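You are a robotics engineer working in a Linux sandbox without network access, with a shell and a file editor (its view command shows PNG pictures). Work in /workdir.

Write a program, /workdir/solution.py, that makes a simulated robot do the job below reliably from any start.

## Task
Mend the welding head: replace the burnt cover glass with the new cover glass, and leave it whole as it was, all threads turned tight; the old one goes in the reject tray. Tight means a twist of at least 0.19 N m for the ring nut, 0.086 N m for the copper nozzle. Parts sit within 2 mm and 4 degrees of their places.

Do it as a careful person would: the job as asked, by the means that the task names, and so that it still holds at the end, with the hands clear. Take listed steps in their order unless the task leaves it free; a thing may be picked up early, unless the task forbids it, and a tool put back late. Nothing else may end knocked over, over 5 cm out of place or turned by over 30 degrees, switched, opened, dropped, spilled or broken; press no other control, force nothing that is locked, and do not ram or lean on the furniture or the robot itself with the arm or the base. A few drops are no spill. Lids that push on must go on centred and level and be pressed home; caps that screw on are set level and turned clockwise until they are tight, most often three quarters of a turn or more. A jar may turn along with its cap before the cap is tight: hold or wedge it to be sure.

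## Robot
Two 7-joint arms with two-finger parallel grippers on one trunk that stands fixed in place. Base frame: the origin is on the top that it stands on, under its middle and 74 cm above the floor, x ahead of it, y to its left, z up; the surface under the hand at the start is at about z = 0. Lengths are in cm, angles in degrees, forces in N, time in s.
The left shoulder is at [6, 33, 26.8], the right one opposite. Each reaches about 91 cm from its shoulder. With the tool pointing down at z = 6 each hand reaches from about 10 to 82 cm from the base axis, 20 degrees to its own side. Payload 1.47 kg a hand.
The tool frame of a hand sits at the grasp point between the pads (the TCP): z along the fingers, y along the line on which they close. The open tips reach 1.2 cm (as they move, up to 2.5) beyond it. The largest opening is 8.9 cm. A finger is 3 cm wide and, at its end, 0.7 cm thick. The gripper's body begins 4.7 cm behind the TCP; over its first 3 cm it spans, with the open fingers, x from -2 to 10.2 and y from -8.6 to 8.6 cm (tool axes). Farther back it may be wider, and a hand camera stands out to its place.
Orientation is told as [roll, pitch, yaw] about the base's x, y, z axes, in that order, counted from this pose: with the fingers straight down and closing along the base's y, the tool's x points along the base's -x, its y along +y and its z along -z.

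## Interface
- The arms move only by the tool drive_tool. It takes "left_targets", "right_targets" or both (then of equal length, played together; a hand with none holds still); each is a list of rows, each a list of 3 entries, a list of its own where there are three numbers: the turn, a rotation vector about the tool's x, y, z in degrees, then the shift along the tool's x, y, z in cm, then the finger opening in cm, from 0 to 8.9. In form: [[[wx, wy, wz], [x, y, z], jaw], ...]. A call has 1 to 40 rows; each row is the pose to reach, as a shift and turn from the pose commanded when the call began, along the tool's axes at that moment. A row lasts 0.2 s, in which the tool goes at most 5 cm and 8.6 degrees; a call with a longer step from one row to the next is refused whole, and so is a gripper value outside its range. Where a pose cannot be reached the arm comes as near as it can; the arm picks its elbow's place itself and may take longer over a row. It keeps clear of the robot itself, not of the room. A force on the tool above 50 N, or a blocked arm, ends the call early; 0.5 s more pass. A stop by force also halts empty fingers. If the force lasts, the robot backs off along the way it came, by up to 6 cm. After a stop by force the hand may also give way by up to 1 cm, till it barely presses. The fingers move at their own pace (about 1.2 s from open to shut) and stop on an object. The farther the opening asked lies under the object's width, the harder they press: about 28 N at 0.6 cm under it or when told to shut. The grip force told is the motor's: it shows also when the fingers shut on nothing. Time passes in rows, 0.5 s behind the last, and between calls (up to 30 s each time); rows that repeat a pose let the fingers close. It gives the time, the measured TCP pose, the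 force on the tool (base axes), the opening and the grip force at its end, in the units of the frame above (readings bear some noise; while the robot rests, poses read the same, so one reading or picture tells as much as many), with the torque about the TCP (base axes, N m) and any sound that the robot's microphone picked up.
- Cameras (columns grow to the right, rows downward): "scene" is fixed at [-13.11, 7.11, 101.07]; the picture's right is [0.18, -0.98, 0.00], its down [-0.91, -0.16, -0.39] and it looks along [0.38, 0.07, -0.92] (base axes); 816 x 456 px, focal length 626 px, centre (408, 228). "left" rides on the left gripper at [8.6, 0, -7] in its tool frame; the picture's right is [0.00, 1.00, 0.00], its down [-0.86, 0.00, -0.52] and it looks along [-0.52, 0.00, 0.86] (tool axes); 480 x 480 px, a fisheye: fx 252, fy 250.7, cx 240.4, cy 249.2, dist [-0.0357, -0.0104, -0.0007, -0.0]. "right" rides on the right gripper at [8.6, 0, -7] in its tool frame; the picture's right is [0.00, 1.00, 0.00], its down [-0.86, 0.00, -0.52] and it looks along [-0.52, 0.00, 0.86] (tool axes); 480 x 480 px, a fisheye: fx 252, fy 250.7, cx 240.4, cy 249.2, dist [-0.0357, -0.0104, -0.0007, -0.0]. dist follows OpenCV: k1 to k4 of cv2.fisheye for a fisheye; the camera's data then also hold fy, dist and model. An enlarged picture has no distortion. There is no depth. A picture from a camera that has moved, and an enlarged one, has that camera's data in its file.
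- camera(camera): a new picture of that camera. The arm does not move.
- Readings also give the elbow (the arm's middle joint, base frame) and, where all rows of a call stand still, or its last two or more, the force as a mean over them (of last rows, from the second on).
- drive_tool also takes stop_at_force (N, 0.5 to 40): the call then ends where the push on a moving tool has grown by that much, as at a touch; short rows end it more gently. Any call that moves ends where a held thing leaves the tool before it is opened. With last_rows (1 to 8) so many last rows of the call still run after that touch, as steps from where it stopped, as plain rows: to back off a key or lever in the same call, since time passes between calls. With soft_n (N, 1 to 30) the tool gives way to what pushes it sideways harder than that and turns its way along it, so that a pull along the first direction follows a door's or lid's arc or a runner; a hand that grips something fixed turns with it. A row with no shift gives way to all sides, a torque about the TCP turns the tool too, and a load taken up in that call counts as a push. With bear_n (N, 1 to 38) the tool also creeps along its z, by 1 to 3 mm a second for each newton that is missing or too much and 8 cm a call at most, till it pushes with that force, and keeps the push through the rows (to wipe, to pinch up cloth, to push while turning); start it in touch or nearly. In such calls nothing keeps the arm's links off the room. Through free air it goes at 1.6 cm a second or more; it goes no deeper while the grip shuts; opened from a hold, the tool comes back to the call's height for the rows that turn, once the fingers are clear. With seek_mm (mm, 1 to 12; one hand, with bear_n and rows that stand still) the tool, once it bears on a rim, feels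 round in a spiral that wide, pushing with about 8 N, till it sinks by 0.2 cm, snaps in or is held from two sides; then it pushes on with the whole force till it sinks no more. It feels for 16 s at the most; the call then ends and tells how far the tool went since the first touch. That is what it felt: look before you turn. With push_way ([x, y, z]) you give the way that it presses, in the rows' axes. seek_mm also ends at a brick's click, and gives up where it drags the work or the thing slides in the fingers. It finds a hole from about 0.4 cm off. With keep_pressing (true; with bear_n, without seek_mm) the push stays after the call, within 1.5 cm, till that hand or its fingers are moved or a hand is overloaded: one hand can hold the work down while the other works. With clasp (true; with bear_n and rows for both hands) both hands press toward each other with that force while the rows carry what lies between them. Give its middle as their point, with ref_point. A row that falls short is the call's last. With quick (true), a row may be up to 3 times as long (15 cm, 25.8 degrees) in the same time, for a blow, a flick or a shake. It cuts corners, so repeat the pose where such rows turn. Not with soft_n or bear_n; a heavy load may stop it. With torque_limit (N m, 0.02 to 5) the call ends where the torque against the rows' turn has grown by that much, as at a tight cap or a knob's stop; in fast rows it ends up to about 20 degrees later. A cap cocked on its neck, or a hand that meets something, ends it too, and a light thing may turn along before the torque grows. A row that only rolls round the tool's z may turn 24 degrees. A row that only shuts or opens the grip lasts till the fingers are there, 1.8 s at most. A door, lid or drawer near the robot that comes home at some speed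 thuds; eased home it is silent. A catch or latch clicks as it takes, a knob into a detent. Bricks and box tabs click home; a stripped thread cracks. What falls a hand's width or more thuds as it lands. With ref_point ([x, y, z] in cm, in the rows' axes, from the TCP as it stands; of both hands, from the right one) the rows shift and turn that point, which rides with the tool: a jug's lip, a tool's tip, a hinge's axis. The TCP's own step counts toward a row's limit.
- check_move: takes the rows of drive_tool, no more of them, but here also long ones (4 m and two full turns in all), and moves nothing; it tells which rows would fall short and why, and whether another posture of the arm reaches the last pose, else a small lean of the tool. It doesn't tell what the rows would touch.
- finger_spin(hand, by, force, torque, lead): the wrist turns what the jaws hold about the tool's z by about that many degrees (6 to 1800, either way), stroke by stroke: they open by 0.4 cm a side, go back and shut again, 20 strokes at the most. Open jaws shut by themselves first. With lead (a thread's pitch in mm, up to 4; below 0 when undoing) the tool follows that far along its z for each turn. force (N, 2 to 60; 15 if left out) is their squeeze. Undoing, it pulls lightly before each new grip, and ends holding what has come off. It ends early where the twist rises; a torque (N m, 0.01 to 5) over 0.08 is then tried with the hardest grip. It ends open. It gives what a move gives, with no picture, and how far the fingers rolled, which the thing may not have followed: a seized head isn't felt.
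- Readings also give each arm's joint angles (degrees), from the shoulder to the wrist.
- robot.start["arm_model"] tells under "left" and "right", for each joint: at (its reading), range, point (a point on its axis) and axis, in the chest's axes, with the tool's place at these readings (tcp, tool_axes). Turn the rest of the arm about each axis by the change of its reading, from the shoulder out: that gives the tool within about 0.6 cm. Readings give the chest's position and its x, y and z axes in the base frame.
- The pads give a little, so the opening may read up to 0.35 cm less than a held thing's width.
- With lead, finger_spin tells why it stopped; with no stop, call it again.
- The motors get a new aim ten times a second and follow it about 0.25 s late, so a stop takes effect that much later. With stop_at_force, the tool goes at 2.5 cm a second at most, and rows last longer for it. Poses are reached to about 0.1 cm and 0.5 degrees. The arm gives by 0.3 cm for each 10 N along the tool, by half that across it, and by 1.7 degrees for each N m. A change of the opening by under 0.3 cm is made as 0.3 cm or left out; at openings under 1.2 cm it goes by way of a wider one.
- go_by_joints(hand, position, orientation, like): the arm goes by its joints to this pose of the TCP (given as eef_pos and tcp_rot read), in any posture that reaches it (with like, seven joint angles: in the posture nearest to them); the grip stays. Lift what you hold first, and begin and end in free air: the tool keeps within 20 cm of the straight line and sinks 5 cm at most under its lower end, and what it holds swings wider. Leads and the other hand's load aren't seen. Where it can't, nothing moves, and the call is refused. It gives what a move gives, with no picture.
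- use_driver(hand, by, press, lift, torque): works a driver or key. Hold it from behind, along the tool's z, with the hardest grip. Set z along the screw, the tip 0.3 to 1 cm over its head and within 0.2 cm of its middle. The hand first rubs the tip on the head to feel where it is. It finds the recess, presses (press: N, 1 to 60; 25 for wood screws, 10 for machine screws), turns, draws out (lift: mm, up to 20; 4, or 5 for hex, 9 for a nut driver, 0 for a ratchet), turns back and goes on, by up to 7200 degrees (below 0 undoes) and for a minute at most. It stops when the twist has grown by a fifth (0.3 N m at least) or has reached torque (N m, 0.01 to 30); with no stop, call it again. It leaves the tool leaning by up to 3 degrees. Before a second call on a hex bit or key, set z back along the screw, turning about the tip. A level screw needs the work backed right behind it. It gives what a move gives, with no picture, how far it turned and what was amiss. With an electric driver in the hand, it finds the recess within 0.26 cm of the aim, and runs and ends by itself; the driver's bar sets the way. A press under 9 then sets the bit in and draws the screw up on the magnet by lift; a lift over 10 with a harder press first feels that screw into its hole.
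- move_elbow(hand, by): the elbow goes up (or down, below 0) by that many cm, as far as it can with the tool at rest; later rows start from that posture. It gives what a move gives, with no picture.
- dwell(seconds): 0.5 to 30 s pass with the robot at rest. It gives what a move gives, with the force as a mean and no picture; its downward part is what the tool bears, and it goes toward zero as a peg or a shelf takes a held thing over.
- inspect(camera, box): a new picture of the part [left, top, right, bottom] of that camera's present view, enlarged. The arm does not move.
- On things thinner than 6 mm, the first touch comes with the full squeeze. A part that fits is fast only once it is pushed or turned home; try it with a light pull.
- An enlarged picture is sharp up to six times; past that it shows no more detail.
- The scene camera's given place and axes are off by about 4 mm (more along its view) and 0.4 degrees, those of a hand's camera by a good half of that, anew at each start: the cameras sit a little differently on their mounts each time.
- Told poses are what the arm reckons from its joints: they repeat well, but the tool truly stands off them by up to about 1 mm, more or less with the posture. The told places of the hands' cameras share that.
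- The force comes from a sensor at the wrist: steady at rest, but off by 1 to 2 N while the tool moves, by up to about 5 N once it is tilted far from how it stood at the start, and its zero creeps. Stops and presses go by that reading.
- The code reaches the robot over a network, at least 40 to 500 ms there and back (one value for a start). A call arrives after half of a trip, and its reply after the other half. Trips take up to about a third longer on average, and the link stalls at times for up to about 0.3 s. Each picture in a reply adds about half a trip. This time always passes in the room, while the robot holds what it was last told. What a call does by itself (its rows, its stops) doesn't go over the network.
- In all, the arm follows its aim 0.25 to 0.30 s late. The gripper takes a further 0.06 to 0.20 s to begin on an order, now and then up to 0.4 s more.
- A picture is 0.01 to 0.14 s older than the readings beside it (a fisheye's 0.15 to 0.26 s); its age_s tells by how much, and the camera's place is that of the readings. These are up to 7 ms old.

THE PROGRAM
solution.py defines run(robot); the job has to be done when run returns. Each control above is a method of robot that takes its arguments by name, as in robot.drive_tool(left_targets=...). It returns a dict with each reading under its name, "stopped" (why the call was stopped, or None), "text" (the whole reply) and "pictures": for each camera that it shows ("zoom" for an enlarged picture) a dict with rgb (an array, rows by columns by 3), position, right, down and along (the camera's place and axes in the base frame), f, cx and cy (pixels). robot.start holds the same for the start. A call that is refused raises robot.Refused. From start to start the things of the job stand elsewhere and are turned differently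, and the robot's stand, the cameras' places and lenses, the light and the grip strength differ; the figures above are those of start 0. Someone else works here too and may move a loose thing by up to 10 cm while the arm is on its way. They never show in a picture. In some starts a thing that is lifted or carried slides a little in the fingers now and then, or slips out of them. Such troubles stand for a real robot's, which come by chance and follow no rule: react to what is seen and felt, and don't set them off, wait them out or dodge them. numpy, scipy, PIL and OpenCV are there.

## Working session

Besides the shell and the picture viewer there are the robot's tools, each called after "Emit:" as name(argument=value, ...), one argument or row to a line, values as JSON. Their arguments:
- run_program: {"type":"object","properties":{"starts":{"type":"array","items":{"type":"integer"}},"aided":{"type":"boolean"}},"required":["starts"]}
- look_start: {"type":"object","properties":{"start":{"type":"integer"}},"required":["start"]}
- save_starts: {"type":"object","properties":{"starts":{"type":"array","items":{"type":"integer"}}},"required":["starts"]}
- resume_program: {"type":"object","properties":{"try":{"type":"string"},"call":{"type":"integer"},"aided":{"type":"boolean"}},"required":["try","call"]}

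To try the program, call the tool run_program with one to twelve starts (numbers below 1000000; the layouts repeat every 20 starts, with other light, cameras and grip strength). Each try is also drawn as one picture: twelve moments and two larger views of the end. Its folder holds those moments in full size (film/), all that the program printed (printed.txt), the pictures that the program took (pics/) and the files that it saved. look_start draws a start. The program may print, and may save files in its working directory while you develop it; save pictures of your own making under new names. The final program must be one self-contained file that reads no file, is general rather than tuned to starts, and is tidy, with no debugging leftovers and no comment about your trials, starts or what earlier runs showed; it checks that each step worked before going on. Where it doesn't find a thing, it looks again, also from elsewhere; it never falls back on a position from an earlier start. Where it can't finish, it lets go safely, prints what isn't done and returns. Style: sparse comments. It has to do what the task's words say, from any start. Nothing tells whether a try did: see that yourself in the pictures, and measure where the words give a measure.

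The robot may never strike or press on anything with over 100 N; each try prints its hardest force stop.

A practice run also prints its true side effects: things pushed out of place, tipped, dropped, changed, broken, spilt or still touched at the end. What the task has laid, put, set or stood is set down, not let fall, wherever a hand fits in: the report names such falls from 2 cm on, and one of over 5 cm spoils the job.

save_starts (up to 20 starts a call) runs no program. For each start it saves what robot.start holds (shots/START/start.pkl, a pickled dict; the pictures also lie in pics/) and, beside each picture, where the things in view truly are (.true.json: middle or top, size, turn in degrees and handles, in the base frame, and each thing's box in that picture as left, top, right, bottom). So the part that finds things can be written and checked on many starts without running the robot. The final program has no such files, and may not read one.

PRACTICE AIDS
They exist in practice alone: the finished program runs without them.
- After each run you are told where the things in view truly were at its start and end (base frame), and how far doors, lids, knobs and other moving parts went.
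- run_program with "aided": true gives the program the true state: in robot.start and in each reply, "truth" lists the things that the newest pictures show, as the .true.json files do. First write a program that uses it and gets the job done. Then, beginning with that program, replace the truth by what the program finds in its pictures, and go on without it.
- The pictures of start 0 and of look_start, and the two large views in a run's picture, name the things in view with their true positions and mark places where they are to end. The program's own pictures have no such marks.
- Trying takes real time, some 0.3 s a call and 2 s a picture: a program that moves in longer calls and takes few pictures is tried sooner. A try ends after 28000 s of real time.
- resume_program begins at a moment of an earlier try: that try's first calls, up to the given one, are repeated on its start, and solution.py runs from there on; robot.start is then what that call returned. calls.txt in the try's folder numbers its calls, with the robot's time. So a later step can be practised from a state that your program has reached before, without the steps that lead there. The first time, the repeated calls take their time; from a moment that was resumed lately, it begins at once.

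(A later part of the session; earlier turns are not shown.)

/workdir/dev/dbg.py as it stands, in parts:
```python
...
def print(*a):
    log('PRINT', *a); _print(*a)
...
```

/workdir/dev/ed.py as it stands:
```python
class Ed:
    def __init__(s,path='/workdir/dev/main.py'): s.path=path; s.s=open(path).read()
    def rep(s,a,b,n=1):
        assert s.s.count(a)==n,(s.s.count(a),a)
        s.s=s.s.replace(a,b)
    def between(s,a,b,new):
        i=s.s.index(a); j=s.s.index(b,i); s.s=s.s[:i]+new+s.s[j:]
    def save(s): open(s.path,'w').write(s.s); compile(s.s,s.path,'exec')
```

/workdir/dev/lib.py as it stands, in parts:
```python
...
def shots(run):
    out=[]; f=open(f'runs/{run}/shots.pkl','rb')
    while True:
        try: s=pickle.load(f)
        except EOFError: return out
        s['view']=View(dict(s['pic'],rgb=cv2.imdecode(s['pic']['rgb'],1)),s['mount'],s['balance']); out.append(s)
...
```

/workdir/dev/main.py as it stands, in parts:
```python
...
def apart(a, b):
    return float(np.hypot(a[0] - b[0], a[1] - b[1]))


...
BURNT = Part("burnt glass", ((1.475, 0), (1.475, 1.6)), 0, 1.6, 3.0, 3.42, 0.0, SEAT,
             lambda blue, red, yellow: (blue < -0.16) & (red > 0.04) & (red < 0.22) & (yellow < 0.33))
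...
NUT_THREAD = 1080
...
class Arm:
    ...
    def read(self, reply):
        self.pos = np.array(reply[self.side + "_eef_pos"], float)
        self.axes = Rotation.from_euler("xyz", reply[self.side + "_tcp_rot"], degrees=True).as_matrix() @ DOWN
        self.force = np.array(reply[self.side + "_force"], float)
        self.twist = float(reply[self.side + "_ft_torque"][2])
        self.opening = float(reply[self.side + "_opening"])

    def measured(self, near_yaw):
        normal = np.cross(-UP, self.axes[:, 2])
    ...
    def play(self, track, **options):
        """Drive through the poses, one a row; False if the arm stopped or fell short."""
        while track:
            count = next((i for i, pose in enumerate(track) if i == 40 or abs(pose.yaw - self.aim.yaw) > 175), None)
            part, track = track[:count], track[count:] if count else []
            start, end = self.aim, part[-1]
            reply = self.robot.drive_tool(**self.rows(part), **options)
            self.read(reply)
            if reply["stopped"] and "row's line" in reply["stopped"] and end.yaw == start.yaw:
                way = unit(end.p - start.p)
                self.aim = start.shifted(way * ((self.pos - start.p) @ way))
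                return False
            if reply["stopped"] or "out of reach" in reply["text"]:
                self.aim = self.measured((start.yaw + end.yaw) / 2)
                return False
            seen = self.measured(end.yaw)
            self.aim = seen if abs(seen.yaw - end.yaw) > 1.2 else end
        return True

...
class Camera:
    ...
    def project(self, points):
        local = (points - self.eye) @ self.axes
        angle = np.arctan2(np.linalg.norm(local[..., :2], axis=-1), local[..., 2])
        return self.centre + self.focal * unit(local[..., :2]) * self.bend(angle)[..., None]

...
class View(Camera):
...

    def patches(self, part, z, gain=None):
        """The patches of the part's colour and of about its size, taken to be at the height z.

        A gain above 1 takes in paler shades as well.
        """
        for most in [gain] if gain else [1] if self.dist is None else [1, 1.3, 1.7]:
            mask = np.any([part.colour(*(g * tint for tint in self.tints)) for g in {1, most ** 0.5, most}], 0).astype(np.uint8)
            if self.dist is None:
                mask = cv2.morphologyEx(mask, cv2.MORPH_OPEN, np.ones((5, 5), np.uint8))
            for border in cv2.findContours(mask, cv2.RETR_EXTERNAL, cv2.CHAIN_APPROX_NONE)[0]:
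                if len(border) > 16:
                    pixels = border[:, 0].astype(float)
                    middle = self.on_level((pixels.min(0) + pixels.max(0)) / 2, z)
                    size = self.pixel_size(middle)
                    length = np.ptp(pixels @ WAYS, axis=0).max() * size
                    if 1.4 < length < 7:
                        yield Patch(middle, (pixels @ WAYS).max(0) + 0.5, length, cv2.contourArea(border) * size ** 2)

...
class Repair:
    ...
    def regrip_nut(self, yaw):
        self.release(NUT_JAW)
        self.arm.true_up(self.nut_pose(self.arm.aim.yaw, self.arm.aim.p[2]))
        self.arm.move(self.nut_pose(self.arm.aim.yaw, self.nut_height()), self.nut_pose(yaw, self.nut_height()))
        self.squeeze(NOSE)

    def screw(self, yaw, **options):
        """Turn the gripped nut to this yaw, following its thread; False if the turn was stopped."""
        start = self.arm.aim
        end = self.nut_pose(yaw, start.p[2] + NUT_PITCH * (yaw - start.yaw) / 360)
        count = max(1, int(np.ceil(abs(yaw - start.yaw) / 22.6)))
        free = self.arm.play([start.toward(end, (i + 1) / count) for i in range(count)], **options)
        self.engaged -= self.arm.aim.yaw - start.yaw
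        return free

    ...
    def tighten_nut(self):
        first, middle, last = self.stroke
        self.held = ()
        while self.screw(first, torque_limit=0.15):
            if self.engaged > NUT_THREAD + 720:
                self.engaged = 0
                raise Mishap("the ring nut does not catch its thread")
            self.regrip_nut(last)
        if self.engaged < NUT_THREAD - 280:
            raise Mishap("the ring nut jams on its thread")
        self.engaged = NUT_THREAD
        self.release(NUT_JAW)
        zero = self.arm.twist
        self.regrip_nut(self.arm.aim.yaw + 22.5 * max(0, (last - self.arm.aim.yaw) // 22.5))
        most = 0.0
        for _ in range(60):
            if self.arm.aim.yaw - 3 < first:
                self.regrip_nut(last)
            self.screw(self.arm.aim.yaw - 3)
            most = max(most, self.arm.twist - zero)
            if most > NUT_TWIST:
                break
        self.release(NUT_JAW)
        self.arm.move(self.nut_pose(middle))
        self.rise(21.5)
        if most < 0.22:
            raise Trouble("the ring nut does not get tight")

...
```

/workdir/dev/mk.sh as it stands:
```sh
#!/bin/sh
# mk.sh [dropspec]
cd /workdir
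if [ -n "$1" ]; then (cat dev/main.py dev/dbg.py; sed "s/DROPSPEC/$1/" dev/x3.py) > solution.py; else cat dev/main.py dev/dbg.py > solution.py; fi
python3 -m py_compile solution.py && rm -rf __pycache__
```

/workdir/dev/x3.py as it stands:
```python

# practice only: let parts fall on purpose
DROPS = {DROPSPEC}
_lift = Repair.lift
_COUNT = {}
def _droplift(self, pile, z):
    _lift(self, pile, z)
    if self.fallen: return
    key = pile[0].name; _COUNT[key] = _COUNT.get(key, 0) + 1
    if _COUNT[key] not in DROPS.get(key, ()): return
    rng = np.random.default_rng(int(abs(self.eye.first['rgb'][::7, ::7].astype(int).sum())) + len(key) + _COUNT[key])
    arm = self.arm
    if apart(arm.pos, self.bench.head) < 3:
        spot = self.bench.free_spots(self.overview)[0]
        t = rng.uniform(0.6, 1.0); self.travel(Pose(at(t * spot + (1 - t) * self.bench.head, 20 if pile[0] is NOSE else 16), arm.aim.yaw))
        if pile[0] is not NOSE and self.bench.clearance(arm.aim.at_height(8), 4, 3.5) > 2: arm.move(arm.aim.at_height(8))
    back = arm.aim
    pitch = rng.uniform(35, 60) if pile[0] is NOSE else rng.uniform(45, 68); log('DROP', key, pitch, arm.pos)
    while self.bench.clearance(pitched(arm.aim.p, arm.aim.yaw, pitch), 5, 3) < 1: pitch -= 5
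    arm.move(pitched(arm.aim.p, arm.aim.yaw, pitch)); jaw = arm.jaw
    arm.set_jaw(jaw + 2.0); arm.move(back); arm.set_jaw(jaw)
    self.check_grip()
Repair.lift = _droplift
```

```bash
cd /workdir; sed -n "150,178p" runs/030_start14/log.txt | cut -c1-200; grep -l "out of reach" runs/02*/log.txt runs/030*/log.txt | wc -l; grep -h -B1 "out of reach" runs/02[0-9]*/log.txt | grep -c "out of reach"; grep -H "out of reach" runs/02[0-9]*/log.txt | cut -c1-230 | head -20
```

```text
    [110] t=147.8 n=9 p=[17.6, -10.18, 21.06] rpy=[-0.3, -0.3, -59.9] F=[-0.2, 0.1, -0.1] T=0.0 o=6.24 g=0.0 
    [111] t=148.9 n=2 p=[17.51, -10.29, 21.08] rpy=[0.2, 0.3, -59.9] F=[-0.2, 0.0, 0.0] T=0.0 o=6.24 g=0.0 
    [112] inspect 
      standing nose [ 16.51 -10.24   6.6 ]
< examine  = ([ 16.51 -10.24   6.6 ], [0. 0. 1.])
< locate  = ([ 16.51 -10.24   6.6 ], [0. 0. 1.])
< stand_up  = [ 16.51 -10.24   6.6 ]
> hover ([ 16.51 -10.24   6.6 ], 6.10, 14.20, ())
    [114] t=152.2 n=9 p=[16.51, -10.26, 14.26] rpy=[-0.2, 0.2, 0.0] F=[0.0, 0.2, -0.1] T=0.0 o=6.24 g=0.1 
< close_in  = [ 16.51 -10.24   6.6 ]
> pick ((nose), [ 16.51 -10.24   6.6 ])
    [115] t=153.4 n=2 p=[16.47, -10.28, 9.64] rpy=[-0.2, 0.2, -0.1] F=[-0.2, 0.1, 0.0] T=0.0 o=6.24 g=0.0 
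    [116] t=155.6 n=7 p=[16.47, -10.25, 6.17] rpy=[-0.2, 0.2, -0.1] F=[-0.1, 0.2, 0.0] T=0.0 o=6.24 g=0.0 
    [117] t=157.1 n=1 p=[16.46, -10.24, 6.19] rpy=[-0.1, 0.2, -0.1] F=[-0.3, 0.4, 0.2] T=0.01 o=5.2 g=19.0 
        * ring nut [16.5, -10.3, 2.3] tilt 0 yaw 1.0
    [118] t=158.6 n=5 p=[16.45, -10.28, 14.18] rpy=[0.2, 0.0, -0.1] F=[-0.1, 0.2, -0.1] T=-0.01 o=4.44 g=0.1 stopped in row 5 (right hand): the held thing left the tool; the commanded pose is now the 
        * nose cone [16.5, -10.4, 3.8] tilt 0 yaw -111.0
        * spatter shield [16.5, -10.4, 6.3] tilt 0 yaw -111.0
        * ring nut [16.4, -10.4, 2.3] tilt 0 yaw 1.0
        * copper nozzle [16.5, -10.4, 8.1] tilt 0 yaw -111.0
> lose ((nose))
PRINT Trying again: the nose slipped out of the fingers
> back_off (nose)
    [119] t=160.0 n=1 p=[16.45, -10.27, 14.18] rpy=[0.1, 0.0, -0.1] F=[-0.1, 0.1, -0.2] T=-0.01 o=6.24 g=0.0 
    [120] t=161.1 n=2 p=[16.46, -10.33, 14.89] rpy=[0.1, 0.0, -0.1] F=[-0.1, 0.2, -0.3] T=-0.01 o=6.24 g=0.0 
> close_in (nose)
> stand_up (nose)
> locate (nose)
    [121] camera 
29
27
runs/020_start21/log.txt:    [1] t=4.8 n=34 p=[16.11, 66.15, 42.0] rpy=[0.0, -0.1, 0.0] F=[0.0, -0.1, -0.1] T=0.0 o=8.87 g=0.0 left hand out of reach, approached as far as the arm can: row 21 (row 21: the arm would meet the robot'
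runs/020_start25/log.txt:    [1] t=5.2 n=35 p=[12.88, 64.44, 41.97] rpy=[-0.1, -0.1, -0.1] F=[0.3, 0.1, 0.1] T=0.01 o=8.89 g=0.1 left hand out of reach, approached as far as the arm can: row 23 (row 23: the arm would meet the robo
runs/020_start26/log.txt:    [1] t=5.2 n=35 p=[11.49, 64.36, 42.0] rpy=[-0.1, -0.1, -0.1] F=[0.1, -0.2, 0.0] T=0.01 o=8.87 g=0.1 left hand out of reach, approached as far as the arm can: row 23 (row 23: the arm would meet the robo
runs/020_start27/log.txt:    [1] t=4.2 n=29 p=[9.55, 63.0, 41.99] rpy=[-0.1, -0.1, 0.0] F=[-0.3, 0.1, 0.0] T=0.01 o=8.88 g=0.2 left hand out of reach, approached as far as the arm can: row 18 (row 18: the arm would meet the robot'
runs/020_start29/log.txt:    [1] t=4.7 n=34 p=[16.91, 66.39, 41.95] rpy=[-0.1, -0.2, -0.1] F=[-0.8, -0.1, 0.3] T=0.0 o=8.89 g=0.1 left hand out of reach, approached as far as the arm can: row 20 (row 20: the arm would meet the rob
runs/020_start30/log.txt:    [1] t=5.2 n=35 p=[15.63, 65.94, 41.95] rpy=[-0.1, 0.0, 0.0] F=[0.3, 0.1, -0.1] T=0.0 o=8.88 g=0.1 left hand out of reach, approached as far as the arm can: row 22 (row 22: the arm would meet the robot'
runs/020_start31/log.txt:    [1] t=5.3 n=35 p=[12.65, 64.89, 41.94] rpy=[-0.1, -0.1, 0.0] F=[-0.2, -0.1, 0.0] T=0.0 o=8.89 g=0.0 left hand out of reach, approached as far as the arm can: row 23 (row 23: the arm would meet the robo
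runs/023_start30/log.txt:    [1] t=5.0 n=35 p=[15.64, 65.99, 41.97] rpy=[-0.1, -0.1, 0.0] F=[0.2, 0.1, -0.1] T=0.0 o=8.88 g=0.1 left hand out of reach, approached as far as the arm can: row 22 (row 22: the arm would meet the robot
runs/024_start43/log.txt:    [1] t=4.9 n=34 p=[17.87, 66.49, 41.96] rpy=[0.0, -0.2, -0.1] F=[0.2, -0.1, 0.2] T=0.0 o=8.88 g=0.1 left hand out of reach, approached as far as the arm can: row 20 (row 20: the arm would meet the robot
runs/024_start46/log.txt:    [1] t=5.2 n=35 p=[14.76, 65.71, 42.01] rpy=[-0.1, -0.1, 0.0] F=[0.0, -0.2, -0.4] T=-0.01 o=8.89 g=0.0 left hand out of reach, approached as far as the arm can: row 22 (row 22: the arm would meet the ro
runs/024_start50/log.txt:    [1] t=5.4 n=35 p=[11.87, 64.5, 42.0] rpy=[-0.1, 0.0, 0.0] F=[0.2, 0.2, -0.2] T=-0.01 o=8.87 g=0.0 left hand out of reach, approached as far as the arm can: row 23 (row 23: the arm would meet the robot'
runs/024_start55/log.txt:    [1] t=6.0 n=35 p=[10.51, 63.65, 41.99] rpy=[0.0, 0.0, 0.0] F=[0.6, 0.4, -0.6] T=0.0 o=8.88 g=0.1 left hand out of reach, approached as far as the arm can: row 23 (row 23: the arm would meet the robot's
runs/024_start56/log.txt:    [1] t=4.8 n=32 p=[11.36, 64.38, 41.96] rpy=[-0.1, -0.1, 0.0] F=[0.1, -0.1, 0.1] T=0.01 o=8.87 g=0.0 left hand out of reach, approached as far as the arm can: row 20 (row 20: the arm would meet the robo
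runs/024_start57/log.txt:    [1] t=4.2 n=29 p=[9.54, 63.05, 41.97] rpy=[-0.1, 0.0, 0.0] F=[0.1, 0.1, -0.1] T=0.0 o=8.88 g=0.1 left hand out of reach, approached as far as the arm can: row 18 (row 18: the arm would meet the robot's
runs/024_start59/log.txt:    [1] t=4.4 n=31 p=[15.28, 65.97, 41.99] rpy=[-0.2, -0.1, 0.0] F=[0.0, -0.2, 0.0] T=0.0 o=8.88 g=0.0 left hand out of reach, approached as far as the arm can: row 18 (row 18: the arm would meet the robot
runs/025_start57/log.txt:    [1] t=4.2 n=29 p=[9.54, 63.05, 41.97] rpy=[-0.1, 0.0, 0.0] F=[0.1, 0.1, -0.1] T=0.0 o=8.88 g=0.1 left hand out of reach, approached as far as the arm can: row 18 (row 18: the arm would meet the robot's
runs/026_start57/log.txt:    [1] t=4.2 n=29 p=[9.51, 63.01, 41.96] rpy=[-0.1, 0.0, 0.0] F=[0.0, 0.2, -0.1] T=0.01 o=8.88 g=0.1 left hand out of reach, approached as far as the arm can: row 18 (row 18: the arm would meet the robot'
runs/026_start59/log.txt:    [1] t=4.4 n=31 p=[15.36, 65.92, 41.96] rpy=[-0.1, 0.0, 0.0] F=[0.1, -0.2, 0.2] T=0.01 o=8.88 g=0.0 left hand out of reach, approached as far as the arm can: row 18 (row 18: the arm would meet the robot
runs/027_start57/log.txt:    [1] t=4.2 n=29 p=[9.54, 63.05, 41.97] rpy=[-0.1, 0.0, 0.0] F=[0.1, 0.1, -0.1] T=0.0 o=8.88 g=0.1 left hand out of reach, approached as far as the arm can: row 18 (row 18: the arm would meet the robot's
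runs/027_start59/log.txt:    [1] t=4.4 n=31 p=[15.36, 65.92, 41.96] rpy=[-0.1, 0.0, 0.0] F=[0.1, -0.2, 0.2] T=0.01 o=8.88 g=0.0 left hand out of reach, approached as far as the arm can: row 18 (row 18: the arm would meet the robot
```

```bash
cd /workdir; python3 - <<'E'
exec(open('dev/ed.py').read())
e=Ed()
e.rep('''        self.opening = float(reply[self.side + "_opening"])
''','''        self.opening = float(reply[self.side + "_opening"])
        self.stopped = reply.get("stopped") or ""
''')
e.rep('''            if reply["stopped"] and "row's line" in reply["stopped"] and end.yaw == start.yaw:''','''            if "row's line" in self.stopped and end.yaw == start.yaw:''')
e.rep('''            if reply["stopped"] or "out of reach" in reply["text"]:''','''            if self.stopped or "out of reach" in reply["text"]:''')
e.rep('''following its thread; False if the turn was stopped."""''','''following its thread; False if the turn ended early."""''')
e.rep('''        while self.screw(first, torque_limit=0.15):
            if self.engaged > NUT_THREAD + 720:''','''        while self.screw(first, torque_limit=0.15) or not self.arm.stopped:
            if self.engaged > NUT_THREAD + 720 or self.arm.aim.yaw > last - 5:''')
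e.rep('''        most = 0.0
        for _ in range(60):
            if self.arm.aim.yaw - 3 < first:
                self.regrip_nut(last)
            self.screw(self.arm.aim.yaw - 3)
''','''        most, turned = 0.0, True
        for _ in range(60):
            if not turned or self.arm.aim.yaw - 3 < first:
                self.regrip_nut(last)
            turned = self.screw(self.arm.aim.yaw - 3)
''')
e.save()
E
dev/mk.sh "'nose': (1,), 'burnt glass': (1,)"
```

```text
(no output)
```

Emit:
run_program(
  starts=[57,59,42,43,14],
  aided=true,
)

```text
start 57: the program ran to its end; ended at 264 s after 213 calls; force stops 0; side effects: head burnt was dropped, not set down; picture: runs/031_start57/film.png
truly, at the start (base frame, cm): new cover glass middle [18.1, 5.2, 0.8], turned -49.0 degrees; nose cone middle [22.0, 20.0, 11.4], turned -90.0 degrees; spatter shield middle [22.0, 20.0, 13.9], turned -90.0 degrees; ring nut middle [22.0, 20.0, 9.0], turned -90.0 degrees; copper nozzle middle [22.0, 20.0, 15.8], turned -90.0 degrees; reject tray top [24.4, -9.4, 0.4], turned 125.0 degrees; leaflet middle [44.4, 29.9, 13.3], turned -81.0 degrees; reject tray middle [24.4, -9.4, 1.3], turned 125.0 degrees
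truly, at the end (base frame, cm): new cover glass middle [18.1, 5.2, 0.8], turned -49.0 degrees; gas ring middle [15.0, -14.0, 0.8], turned -90.0 degrees; seal ring middle [15.0, -14.0, 1.8], turned -90.0 degrees; nose cone middle [37.0, -6.0, 3.8], turned -5.0 degrees; spatter shield middle [37.0, -6.0, 6.3], turned -3.0 degrees; ring nut middle [37.0, -6.0, 2.3], turned -24.0 degrees; copper nozzle middle [37.0, -6.0, 8.1], turned -3.0 degrees; burnt cover glass middle [31.9, -10.4, 1.5], turned 34.0 degrees; reject tray top [24.2, -9.7, 0.4], turned 124.0 degrees; reject tray middle [24.2, -9.7, 1.3], turned 124.0 degrees
Trying again: the nose slipped out of the fingers
Trying again: the burnt glass slipped out of the fingers
Stopped: the burnt glass is not to be found. Not done: put the burnt glass in the tray; fit the new glass; put the rings back; screw the nose on tight
t 264.0 calls 213

start 59: the program ran to its end; ended at 494 s after 301 calls; force stops 0; side effects: none; picture: runs/031_start59/film.png
truly, at the start (base frame, cm): new cover glass middle [37.2, -2.9, 0.8], turned -74.0 degrees; nose cone middle [32.0, 20.0, 11.4], turned -90.0 degrees; spatter shield middle [32.0, 20.0, 13.9], turned -90.0 degrees; ring nut middle [32.0, 20.0, 9.0], turned -90.0 degrees; copper nozzle middle [32.0, 20.0, 15.8], turned -90.0 degrees; reject tray top [38.6, -13.3, 0.4], turned -97.0 degrees; leaflet middle [54.8, 23.2, 13.3], turned -100.0 degrees; reject tray middle [38.6, -13.3, 1.3], turned -97.0 degrees
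truly, at the end (base frame, cm): new cover glass middle [32.0, 20.0, 7.7], turned 16.0 degrees; nose cone middle [32.0, 20.0, 11.4], turned 114.0 degrees; spatter shield middle [32.0, 20.0, 13.9], turned 114.0 degrees; ring nut middle [32.0, 20.0, 9.0], turned 73.0 degrees; copper nozzle middle [32.0, 20.0, 15.8], turned 114.0 degrees; burnt cover glass middle [38.8, -13.4, 1.2], turned -84.0 degrees; reject tray top [38.6, -13.3, 0.4], turned -97.0 degrees; leaflet middle [54.8, 23.2, 13.3], turned -100.0 degrees; reject tray middle [38.6, -13.3, 1.3], turned -97.0 degrees
Trying again: the nose slipped out of the fingers
Trying again: the burnt glass slipped out of the fingers
The cover glass is replaced and the ring nut is tight.
t 494.1 calls 301

start 42: the program ran to its end; ended at 397 s after 299 calls; force stops 0; side effects: none; picture: runs/031_start42/film.png
truly, at the start (base frame, cm): new cover glass middle [12.1, 0.9, 0.8], turned 85.0 degrees; nose cone middle [27.0, 25.0, 11.4], turned -90.0 degrees; spatter shield middle [27.0, 25.0, 13.9], turned -90.0 degrees; ring nut middle [27.0, 25.0, 9.0], turned -90.0 degrees; copper nozzle middle [27.0, 25.0, 15.8], turned -90.0 degrees; reject tray top [21.6, 7.5, 0.4], turned -84.0 degrees; leaflet middle [51.1, 30.2, 13.3], turned -71.0 degrees; reject tray middle [21.6, 7.5, 1.3], turned -84.0 degrees; bench bin middle [58.0, 67.0, 4.3], turned -90.0 degrees
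truly, at the end (base frame, cm): new cover glass middle [27.0, 25.0, 7.7], turned -96.0 degrees; nose cone middle [27.0, 25.0, 11.4], turned 2.0 degrees; spatter shield middle [27.0, 25.0, 13.9], turned 2.0 degrees; ring nut middle [27.0, 25.0, 9.0], turned -38.0 degrees; copper nozzle middle [27.0, 25.0, 15.8], turned 2.0 degrees; burnt cover glass middle [21.7, 7.5, 1.2], turned 90.0 degrees; reject tray top [21.6, 7.5, 0.4], turned -84.0 degrees; leaflet middle [51.1, 30.2, 13.3], turned -71.0 degrees; reject tray middle [21.6, 7.5, 1.3], turned -84.0 degrees
Trying again: the nose slipped out of the fingers
Trying again: the burnt glass slipped out of the fingers
The cover glass is replaced and the ring nut is tight.
t 397.2 calls 299

start 43: the program ran to its end; ended at 501 s after 297 calls; force stops 0; side effects: none; picture: runs/031_start43/film.png
truly, at the start (base frame, cm): new cover glass middle [32.3, -8.3, 0.8], turned -50.0 degrees; nose cone middle [27.0, 10.0, 11.4], turned -90.0 degrees; spatter shield middle [27.0, 10.0, 13.9], turned -90.0 degrees; ring nut middle [27.0, 10.0, 9.0], turned -90.0 degrees; copper nozzle middle [27.0, 10.0, 15.8], turned -90.0 degrees; reject tray top [13.9, 3.6, 0.4], turned 126.0 degrees; leaflet middle [53.7, 14.1, 13.3], turned -103.0 degrees
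truly, at the end (base frame, cm): new cover glass middle [27.0, 10.0, 7.7], turned -48.0 degrees; nose cone middle [26.9, 10.0, 11.4], turned 21.0 degrees; spatter shield middle [26.9, 10.0, 13.9], turned 21.0 degrees; ring nut middle [27.0, 10.0, 9.0], turned 6.0 degrees; copper nozzle middle [26.9, 10.0, 15.8], turned 21.0 degrees; burnt cover glass middle [12.8, 3.0, 1.2], turned -154.0 degrees; reject tray top [12.9, 3.0, 0.4], turned 117.0 degrees; reject tray middle [12.9, 3.0, 1.3], turned 117.0 degrees; leaflet middle [53.7, 14.1, 13.3], turned -103.0 degrees
Trying again: the nose slipped out of the fingers
Trying again: the burnt glass slipped out of the fingers
The cover glass is replaced and the ring nut is tight.
t 501.1 calls 297

start 14: the program ran to its end; ended at 349 s after 247 calls; force stops 0; side effects: none; picture: runs/031_start14/film.png
truly, at the start (base frame, cm): new cover glass middle [4.6, 10.3, 0.8], turned 76.0 degrees; nose cone middle [12.0, 20.0, 11.4], turned -90.0 degrees; spatter shield middle [12.0, 20.0, 13.9], turned -90.0 degrees; ring nut middle [12.0, 20.0, 9.0], turned -90.0 degrees; copper nozzle middle [12.0, 20.0, 15.8], turned -90.0 degrees; reject tray top [12.6, 0.5, 0.4], turned -90.0 degrees; leaflet middle [38.3, 17.9, 13.3], turned -94.0 degrees; bench bin middle [43.0, 78.0, 4.3], turned -93.0 degrees; bench bin middle [43.0, 62.0, 4.3], turned -90.0 degrees
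truly, at the end (base frame, cm): new cover glass middle [-2.9, 6.9, 0.8], turned 75.0 degrees; gas ring middle [29.0, -13.8, 0.8], turned -150.0 degrees; seal ring middle [29.0, -13.8, 1.8], turned -150.0 degrees; nose cone middle [14.9, -11.9, 3.8], turned -99.0 degrees; spatter shield middle [14.9, -11.9, 6.3], turned -99.0 degrees; ring nut middle [15.0, -12.0, 2.3], turned -77.0 degrees; copper nozzle middle [14.9, -11.9, 8.1], turned -99.0 degrees; burnt cover glass middle [12.7, 0.7, 1.2], turned -106.0 degrees; reject tray top [12.6, 0.5, 0.4], turned -90.0 degrees; reject tray middle [12.6, 0.5, 1.3], turned -90.0 degrees; leaflet middle [38.3, 17.9, 13.3], turned -94.0 degrees
Trying again: the nose slipped out of the fingers
Trying again: the burnt glass slipped out of the fingers
Trying again: the new glass is not between the fingers
Stopped: the new glass is not to be found. Not done: fit the new glass; put the rings back; screw the nose on tight
t 348.4 calls 247
```

```bash
cd /workdir; n=$(grep -n -m1 "> bring ((new" runs/031_start14/log.txt | cut -d: -f1); sed -n "$((n-3)),$((n+75))p" runs/031_start14/log.txt | cut -c1-200
```

```text
    [214] inspect 
      standing burnt glass [12.87  0.64  0.4 ]
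< close_in  = [12.87  0.64  0.4 ]
> bring ((new glass), g)
> close_in (new glass)
> hover ([ 4.72 10.06  0.  ], 3.42, 8.10, ())
    [216] t=314.4 n=15 p=[4.69, 10.08, 8.08] rpy=[-0.1, 0.0, -90.0] F=[0.1, -0.3, 0.2] T=0.0 o=4.16 g=0.1 
    [217] inspect 
      standing new glass [ 4.53 10.5   0.  ]
< close_in  = [ 4.53 10.5   0.  ]
> pick ((new glass), [ 4.53 10.5   0.  ])
    [218] t=315.9 n=2 p=[4.54, 10.59, 6.91] rpy=[-0.1, 0.0, -90.0] F=[0.2, -0.3, 0.1] T=0.01 o=4.16 g=0.0 
        * new cover glass [1.9, 9.2, 0.8] tilt 0 yaw 78.0
    [219] t=318.1 n=7 p=[4.54, 10.55, 3.39] rpy=[-0.1, 0.0, -90.0] F=[0.0, -0.3, 0.1] T=0.01 o=4.16 g=0.1 
        * new cover glass [-2.9, 6.9, 0.8] tilt 0 yaw 75.0
    [220] t=319.4 n=1 p=[4.54, 10.51, 3.4] rpy=[-0.1, 0.0, -90.0] F=[0.1, -0.2, 0.2] T=0.01 o=2.36 g=0.0 
    [221] t=320.8 n=1 p=[4.54, 10.51, 3.4] rpy=[-0.1, 0.0, -90.0] F=[0.2, -0.3, 0.2] T=0.0 o=4.24 g=0.0 
PRINT Trying again: the new glass is not between the fingers
> back_off (new glass)
    [222] t=322.7 n=6 p=[4.55, 10.44, 14.91] rpy=[-0.1, 0.0, -90.0] F=[0.1, -0.3, 0.0] T=0.0 o=4.24 g=0.0 
> close_in (new glass)
> hover ([ 4.53 10.5   0.  ], 3.42, 8.10, ())
    [224] t=324.3 n=3 p=[4.59, 10.54, 8.14] rpy=[-0.1, 0.0, -90.0] F=[0.0, -0.4, 0.1] T=0.0 o=4.24 g=0.2 
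    [225] inspect 
      standing new glass None
> hover ([ 4.53 10.5   0.  ], 3.42, 8.10, (-90.00))
    [227] t=327.5 n=9 p=[4.57, 10.5, 8.12] rpy=[0.1, 0.0, 0.0] F=[0.0, -0.3, -0.1] T=0.01 o=4.24 g=0.1 
    [228] inspect 
      standing new glass None
> stand_up (new glass)
> locate (new glass)
    [229] camera 
> traces (view, new glass)
< traces  = ([-2.92  6.91  1.5 ], [-2.92  6.88  1.5 ], [-2.92  6.88  1.5 ], [-2.88  6.81  1.1 ], [-2.89  6.78  1.1 ], [-2.89  6.78  1.1 ])
> examine (new glass, [-2.92  6.91  1.5 ])
> hover ([-2.92  6.91  1.5 ], 7.00, 9.00, ())
    [231] t=332.0 n=13 p=[24.94, -0.06, 36.0] rpy=[0.1, 0.1, -0.1] F=[0.0, -0.3, 0.0] T=0.01 o=4.24 g=0.1 
    [232] camera 
> traces (view, new glass)
< traces  = ([-2.48  6.6   1.5 ], [-2.48  6.6   1.5 ], [-2.48  6.6   1.5 ], [-2.66  6.66  1.1 ], [-2.66  6.66  1.1 ], [-2.66  6.66  1.1 ])
    [234] t=334.5 n=6 p=[27.92, -16.13, 35.94] rpy=[0.1, 0.1, -0.1] F=[0.0, -0.3, -0.2] T=0.01 o=4.24 g=0.0 
    [235] t=335.7 n=2 p=[28.02, -16.01, 36.01] rpy=[0.0, 0.1, -0.1] F=[0.0, -0.4, -0.2] T=0.01 o=4.24 g=0.1 
    [236] camera 
> traces (view, new glass)
< traces  = ()
    [238] t=339.2 n=10 p=[26.95, 16.05, 36.05] rpy=[0.0, -0.2, -0.1] F=[0.0, -0.4, -0.1] T=0.01 o=4.24 g=0.1 
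    [239] camera 
> traces (view, new glass)
< traces  = ([-2.35  6.8   1.5 ], [-2.35  6.8   1.5 ], [-2.48  6.79  1.5 ], [-2.55  6.71  1.1 ], [-2.55  6.71  1.1 ], [-2.68  6.7   1.1 ])
    [241] t=342.2 n=8 p=[38.0, -5.99, 38.09] rpy=[0.1, -0.2, -0.1] F=[0.1, -0.3, -0.2] T=0.02 o=4.24 g=0.2 
    [242] camera 
> traces (view, new glass)
< traces  = ()
    [244] t=345.0 n=7 p=[20.07, -7.94, 25.99] rpy=[0.1, -0.3, 0.0] F=[0.2, -0.3, -0.1] T=0.01 o=4.24 g=0.0 
    [245] camera 
> traces (view, new glass)
< traces  = ([-2.91  7.49  1.5 ], [-3.09  7.69  1.1 ])
PRINT Stopped: the new glass is not to be found. Not done: fit the new glass; put the rings back; screw the nose on tight
> let_go ()
    [246] t=347.1 n=1 p=[20.01, -8.0, 26.0] rpy=[0.0, -0.2, -0.1] F=[0.2, -0.3, -0.1] T=0.0 o=5.44 g=0.1 
    [247] t=348.4 n=3 p=[20.02, -7.98, 30.0] rpy=[0.1, -0.2, -0.1] F=[-0.1, -0.4, -0.3] T=0.0 o=5.44 g=0.1 
PRINT t 348.4 calls 247
```

View /workdir/runs/031_start14/film.png

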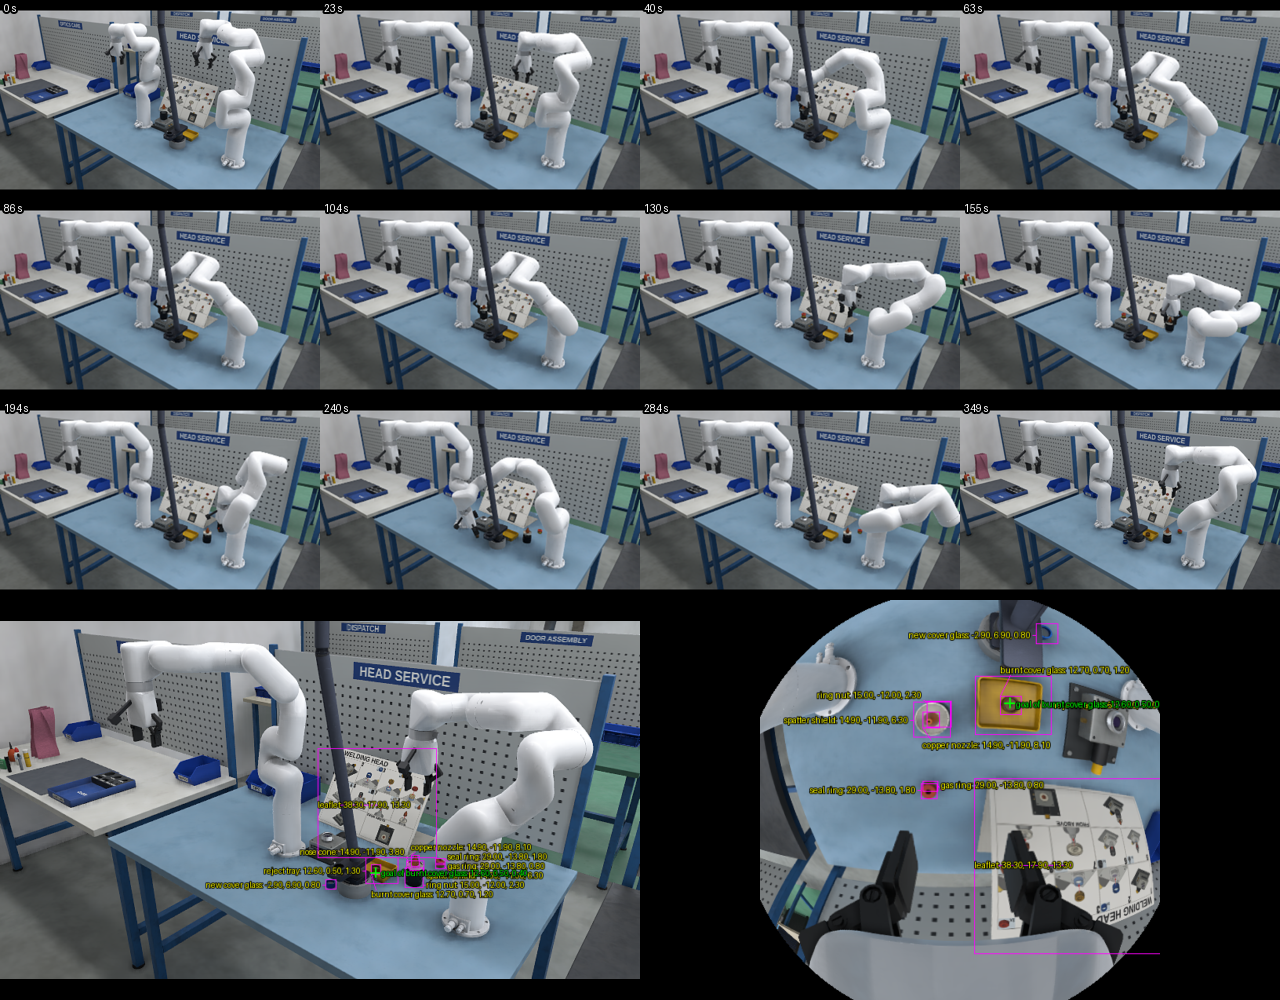

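```bash
cd /workdir; n=$(grep -n -m1 "DROP burnt" runs/031_start57/log.txt | cut -d: -f1); sed -n "$((n)),\$p" runs/031_start57/log.txt | grep -v "^    \[" | cut -c1-200 | head -70; python3 - <<'E'
exec(open('/workdir/dev/lib.py').read())
S=[s for s in shots('031_start57') if s['truth'].get('burnt cover glass',[0,0])[1]>60]
print([(s['kind'],s['call']) for s in S])
ims=[s['view'].picture['rgb'] for s in S][:12]
save('v.png',[ims[i:i+4] for i in range(0,len(ims),4)],360)
E
```

```text
DROP burnt glass 52.50320620826833 [26.35 12.46 15.97]
        * burnt cover glass [24.5, 12.5, 14.3] tilt 47 yaw -91.0
        * burnt cover glass [31.9, -10.4, 1.5] tilt 91 yaw 33.0
        * reject tray [24.2, -9.7, 1.3] tilt 0 yaw 124.0
        * burnt cover glass [31.9, -10.4, 1.5] tilt 90 yaw 34.0
> lose ((burnt glass))
PRINT Trying again: the burnt glass slipped out of the fingers
> back_off (burnt glass)
> close_in (burnt glass)
> stand_up (burnt glass)
> locate (burnt glass)
> traces (view, burnt glass)
< traces  = ()
> traces (view, burnt glass)
< traces  = ()
> traces (view, burnt glass)
< traces  = ()
> traces (view, burnt glass)
< traces  = ()
> traces (view, burnt glass)
< traces  = ()
> traces (view, burnt glass)
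< traces  = ()
PRINT Stopped: the burnt glass is not to be found. Not done: put the burnt glass in the tray; fit the new glass; put the rings back; screw the nose on tight
> let_go ()
PRINT t 264.0 calls 213
[('wide', 196), ('wide', 199), ('wide', 202), ('wide', 205), ('wide', 208), ('wide', 211)]
```

View /workdir/v.png

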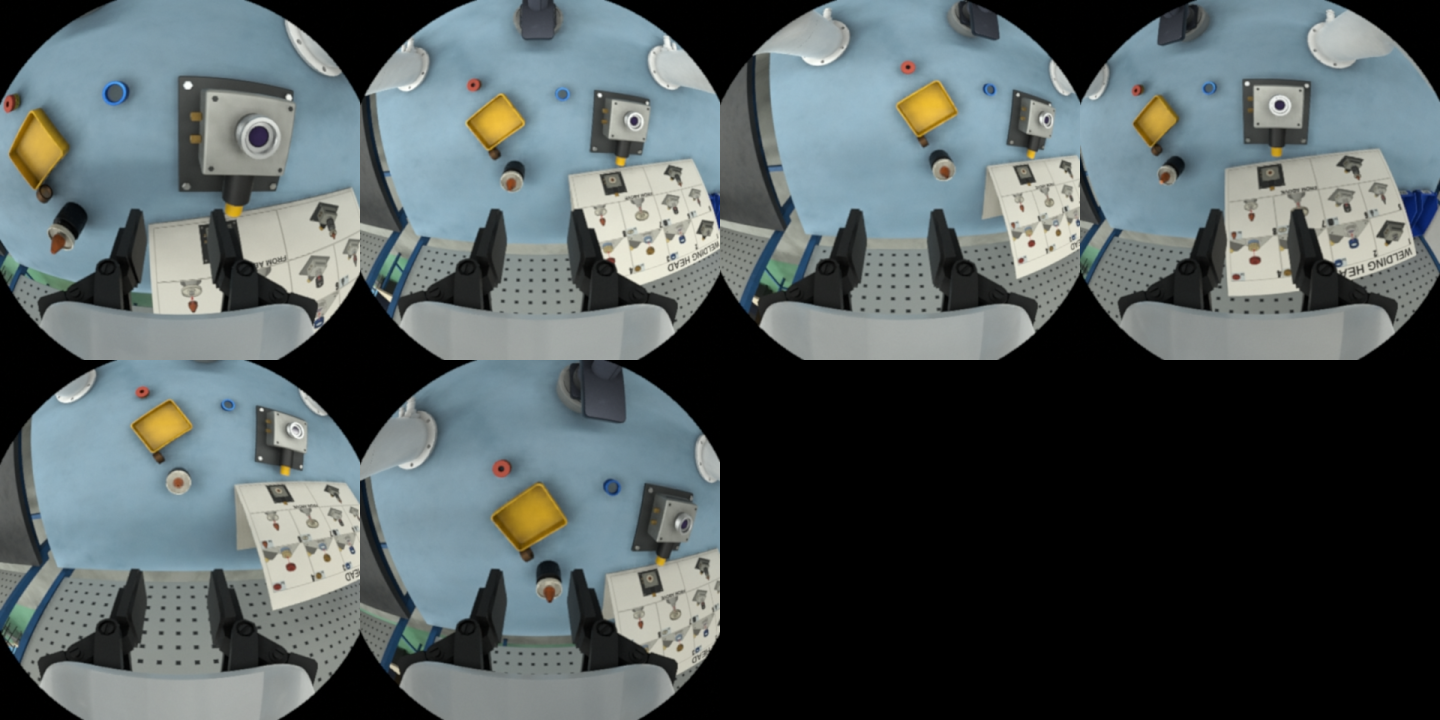

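```bash
cd /workdir; python3 - <<'E'
exec(open('/workdir/dev/lib.py').read())
S=[s for s in shots('031_start57') if s['truth'].get('burnt cover glass',[0,0])[1]>60]
rows=[]
for s in S[1:5]:
    v=s['view']; c=v.project(np.array([31.9,-10.4,1.5])).astype(int); sl=np.s_[max(c[1]-45,0):c[1]+35,c[0]-40:c[0]+40]
    row=[v.picture['rgb'][sl]]
    for most in (1,1.3,1.7):
        m=np.any([BURNT.colour(*(g*t for t in v.tints)) for g in {1,most**.5,most}],0)
        row.append((m[sl][...,None]*np.ones(3)*255).astype(np.uint8))
    rows.append(row)
    print([np.round(t[c[1],c[0]],2) for t in v.tints])
save('v.png',rows,240)
E
```

```text
[np.float32(-0.28), np.float32(0.13), np.float32(0.15)]
[np.float32(-0.32), np.float32(0.15), np.float32(0.17)]
[np.float32(-0.26), np.float32(0.11), np.float32(0.15)]
[np.float32(-0.32), np.float32(0.15), np.float32(0.18)]
```

View /workdir/v.png

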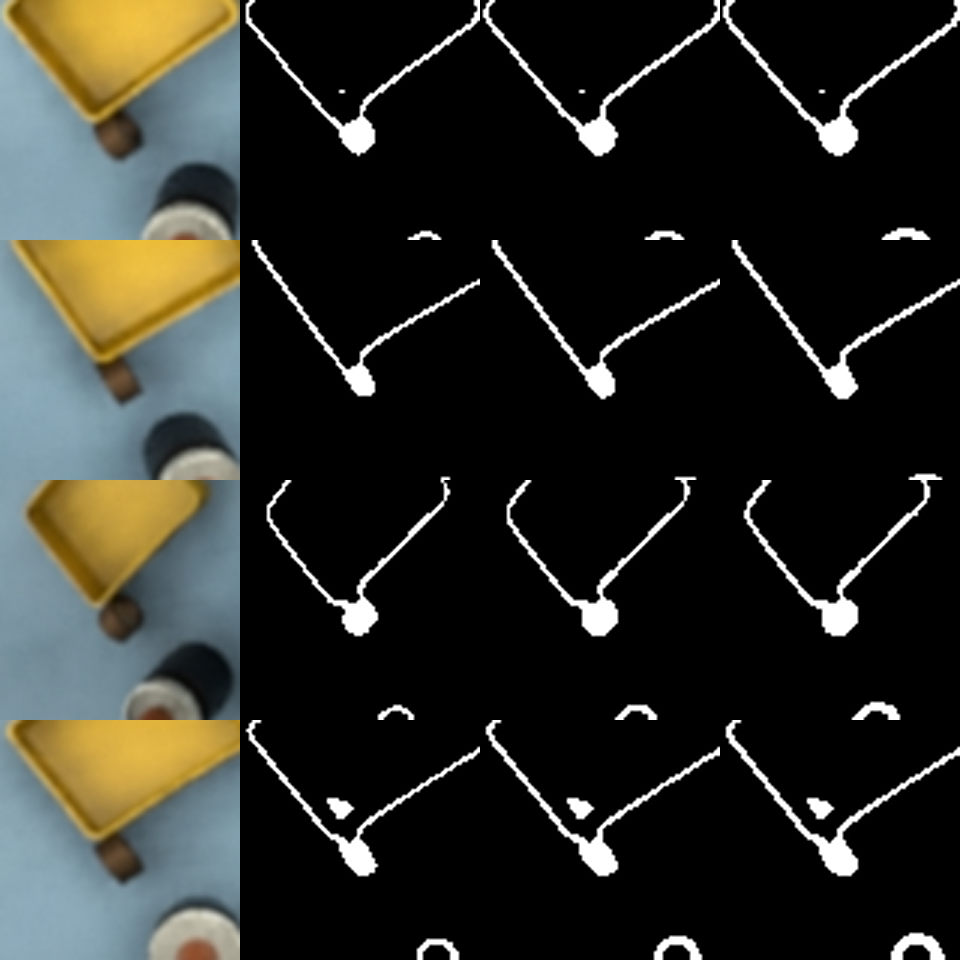

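```bash
cd /workdir; python3 - <<'E'
exec(open('dev/ed.py').read())
e=Ed()
e.between('    def patches(self, part, z, gain=None):','            for border in cv2.findContours','''    def patches(self, part, z, gain=1):
        """The patches of the part's colour and of about its size, taken to be at the height z.

        A gain above 1 takes in paler shades as well.
        """
        for most, thinnest in [(gain, 5)] if self.dist is None else [(1, 1), (1.3, 1), (1.7, 1), (1.3, 3)]:
            masks = [part.colour(*(g * tint for tint in self.tints)) for g in {1, most ** 0.5, most}]
            mask = cv2.morphologyEx(np.any(masks, 0).astype(np.uint8), cv2.MORPH_OPEN, np.ones((thinnest, thinnest)))
''')
e.save()
E
python3 - <<'E'
exec(open('/workdir/dev/lib.py').read())
S=[s for s in shots('031_start57') if s['truth'].get('burnt cover glass',[0,0])[1]>60]
for s in S:
    print([(p.middle.round(1).tolist(),round(p.length,1),round(p.area/p.length**2,2)) for p in s['view'].patches(BURNT,1.1) if apart(p.middle,(25,0))<20])
E
```

```text
[([24.2, 14.5, 1.1], np.float64(1.5), np.float64(0.61)), ([21.4, 14.6, 1.1], np.float64(1.5), np.float64(0.61)), ([15.9, -13.7, 1.1], np.float64(1.5), np.float64(0.09)), ([24.2, 14.5, 1.1], np.float64(1.6), np.float64(0.64)), ([21.4, 14.5, 1.1], np.float64(1.6), np.float64(0.62)), ([15.9, -13.7, 1.1], np.float64(1.5), np.float64(0.12)), ([14.6, -16.0, 1.1], np.float64(3.2), np.float64(0.0)), ([24.2, 14.5, 1.1], np.float64(1.7), np.float64(0.63)), ([21.4, 14.6, 1.1], np.float64(1.6), np.float64(0.62)), ([15.9, -13.7, 1.1], np.float64(1.5), np.float64(0.12)), ([14.6, -16.0, 1.1], np.float64(3.2), np.float64(0.0)), ([32.0, -10.9, 1.1], np.float64(3.1), np.float64(0.6)), ([27.5, -8.7, 1.1], np.float64(1.7), np.float64(0.32)), ([24.2, 14.5, 1.1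], np.float64(1.6), np.float64(0.64)), ([21.4, 14.5, 1.1], np.float64(1.6), np.float64(0.62))]
[([40.4, -7.4, 1.1], np.float64(3.2), np.float64(0.6)), ([14.7, -13.2, 1.1], np.float64(1.8), np.float64(0.0)), ([40.5, -7.3, 1.1], np.float64(3.4), np.float64(0.62)), ([23.8, 14.8, 1.1], np.float64(1.6), np.float64(0.55)), ([21.2, 14.9, 1.1], np.float64(1.6), np.float64(0.56)), ([15.0, -14.0, 1.1], np.float64(3.1), np.float64(0.0)), ([40.4, -7.3, 1.1], np.float64(3.7), np.float64(0.65)), ([23.8, 14.9, 1.1], np.float64(1.7), np.float64(0.59)), ([21.2, 14.9, 1.1], np.float64(1.7), np.float64(0.59)), ([15.0, -13.9, 1.1], np.float64(3.1), np.float64(0.01)), ([14.0, -15.0, 1.1], np.float64(2.7), np.float64(0.01)), ([40.2, -6.1, 1.1], np.float64(1.6), np.float64(0.25)), ([32.0, -10.9, 1.1], np.float64(2.3), np.float64(0.63)), ([23.9, 14.8, 1.1], np.float64(1.6), np.float64(0.53)), ([21.2, 14.8, 1.1], np.float64(1.6), np.float64(0.58))]
[([40.0, -4.8, 1.1], np.float64(3.2), np.float64(0.58)), ([40.0, -4.7, 1.1], np.float64(3.3), np.float64(0.61)), ([23.8, 15.7, 1.1], np.float64(1.5), np.float64(0.52)), ([21.1, 15.7, 1.1], np.float64(1.5), np.float64(0.52)), ([15.4, -13.0, 1.1], np.float64(1.8), np.float64(0.0)), ([14.4, -15.2, 1.1], np.float64(1.9), np.float64(0.0)), ([40.0, -4.8, 1.1], np.float64(3.6), np.float64(0.68)), ([23.7, 15.7, 1.1], np.float64(1.8), np.float64(0.54)), ([21.2, 15.8, 1.1], np.float64(1.7), np.float64(0.55)), ([14.9, -14.1, 1.1], np.float64(3.3), np.float64(0.01)), ([32.1, -10.6, 1.1], np.float64(2.0), np.float64(0.52)), ([23.8, 15.7, 1.1], np.float64(1.5), np.float64(0.52))]
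[([40.3, -10.1, 1.1], np.float64(3.6), np.float64(0.5)), ([15.1, -13.1, 1.1], np.float64(2.3), np.float64(0.06)), ([40.3, -10.1, 1.1], np.float64(3.7), np.float64(0.52)), ([15.3, -15.7, 1.1], np.float64(1.9), np.float64(0.0)), ([15.2, -13.4, 1.1], np.float64(2.6), np.float64(0.07)), ([40.1, -10.0, 1.1], np.float64(4.1), np.float64(0.52)), ([23.8, 14.1, 1.1], np.float64(1.4), np.float64(0.67)), ([21.2, 14.0, 1.1], np.float64(1.5), np.float64(0.61)), ([14.9, -14.4, 1.1], np.float64(3.4), np.float64(0.61)), ([31.9, -11.0, 1.1], np.float64(2.8), np.float64(0.54))]
[([38.2, -6.2, 1.1], np.float64(2.5), np.float64(0.7)), ([20.6, 15.3, 1.1], np.float64(1.4), np.float64(0.48)), ([38.2, -6.2, 1.1], np.float64(2.8), np.float64(0.71)), ([23.2, 15.3, 1.1], np.float64(1.6), np.float64(0.53)), ([20.5, 15.3, 1.1], np.float64(1.6), np.float64(0.51)), ([15.0, -13.7, 1.1], np.float64(2.9), np.float64(0.0)), ([38.1, -6.2, 1.1], np.float64(3.1), np.float64(0.71)), ([23.2, 15.2, 1.1], np.float64(1.7), np.float64(0.54)), ([20.6, 15.3, 1.1], np.float64(1.8), np.float64(0.52)), ([14.9, -14.2, 1.1], np.float64(3.4), np.float64(0.01)), ([38.5, -7.0, 1.1], np.float64(1.9), np.float64(0.21)), ([38.1, -5.8, 1.1], np.float64(2.7), np.float64(0.21)), ([31.8, -10.7, 1.1], np.float64(2.6), np.float64(0.43)), ([23.2, 15.3, 1.1], np.float64(1.6), np.float64(0.53)), ([20.6, 15.3, 1.1], np.float64(1.6), np.float64(0.49))]
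[([43.3, -5.8, 1.1], np.float64(3.6), np.float64(0.11)), ([43.3, -5.9, 1.1], np.float64(3.9), np.float64(0.53)), ([24.3, 15.8, 1.1], np.float64(1.5), np.float64(0.58)), ([21.7, 16.0, 1.1], np.float64(1.4), np.float64(0.65)), ([15.9, -13.4, 1.1], np.float64(1.5), np.float64(0.0)), ([14.1, -15.2, 1.1], np.float64(1.6), np.float64(0.0)), ([14.0, -13.6, 1.1], np.float64(1.9), np.float64(0.0)), ([43.3, -5.8, 1.1], np.float64(4.0), np.float64(0.61)), ([24.3, 16.0, 1.1], np.float64(1.6), np.float64(0.57)), ([21.7, 16.0, 1.1], np.float64(1.6), np.float64(0.62)), ([15.0, -14.3, 1.1], np.float64(3.3), np.float64(0.01)), ([32.2, -10.7, 1.1], np.float64(2.4), np.float64(0.56)), ([24.3, 15.8, 1.1], np.float64(1.5), np.float64(0.58)), ([21.8, 16.0, 1.1], np.float64(1.5), np.float64(0.63))]
```

```bash
cd /workdir; cp dev/main.py solution.py
```

```text
(no output)
```

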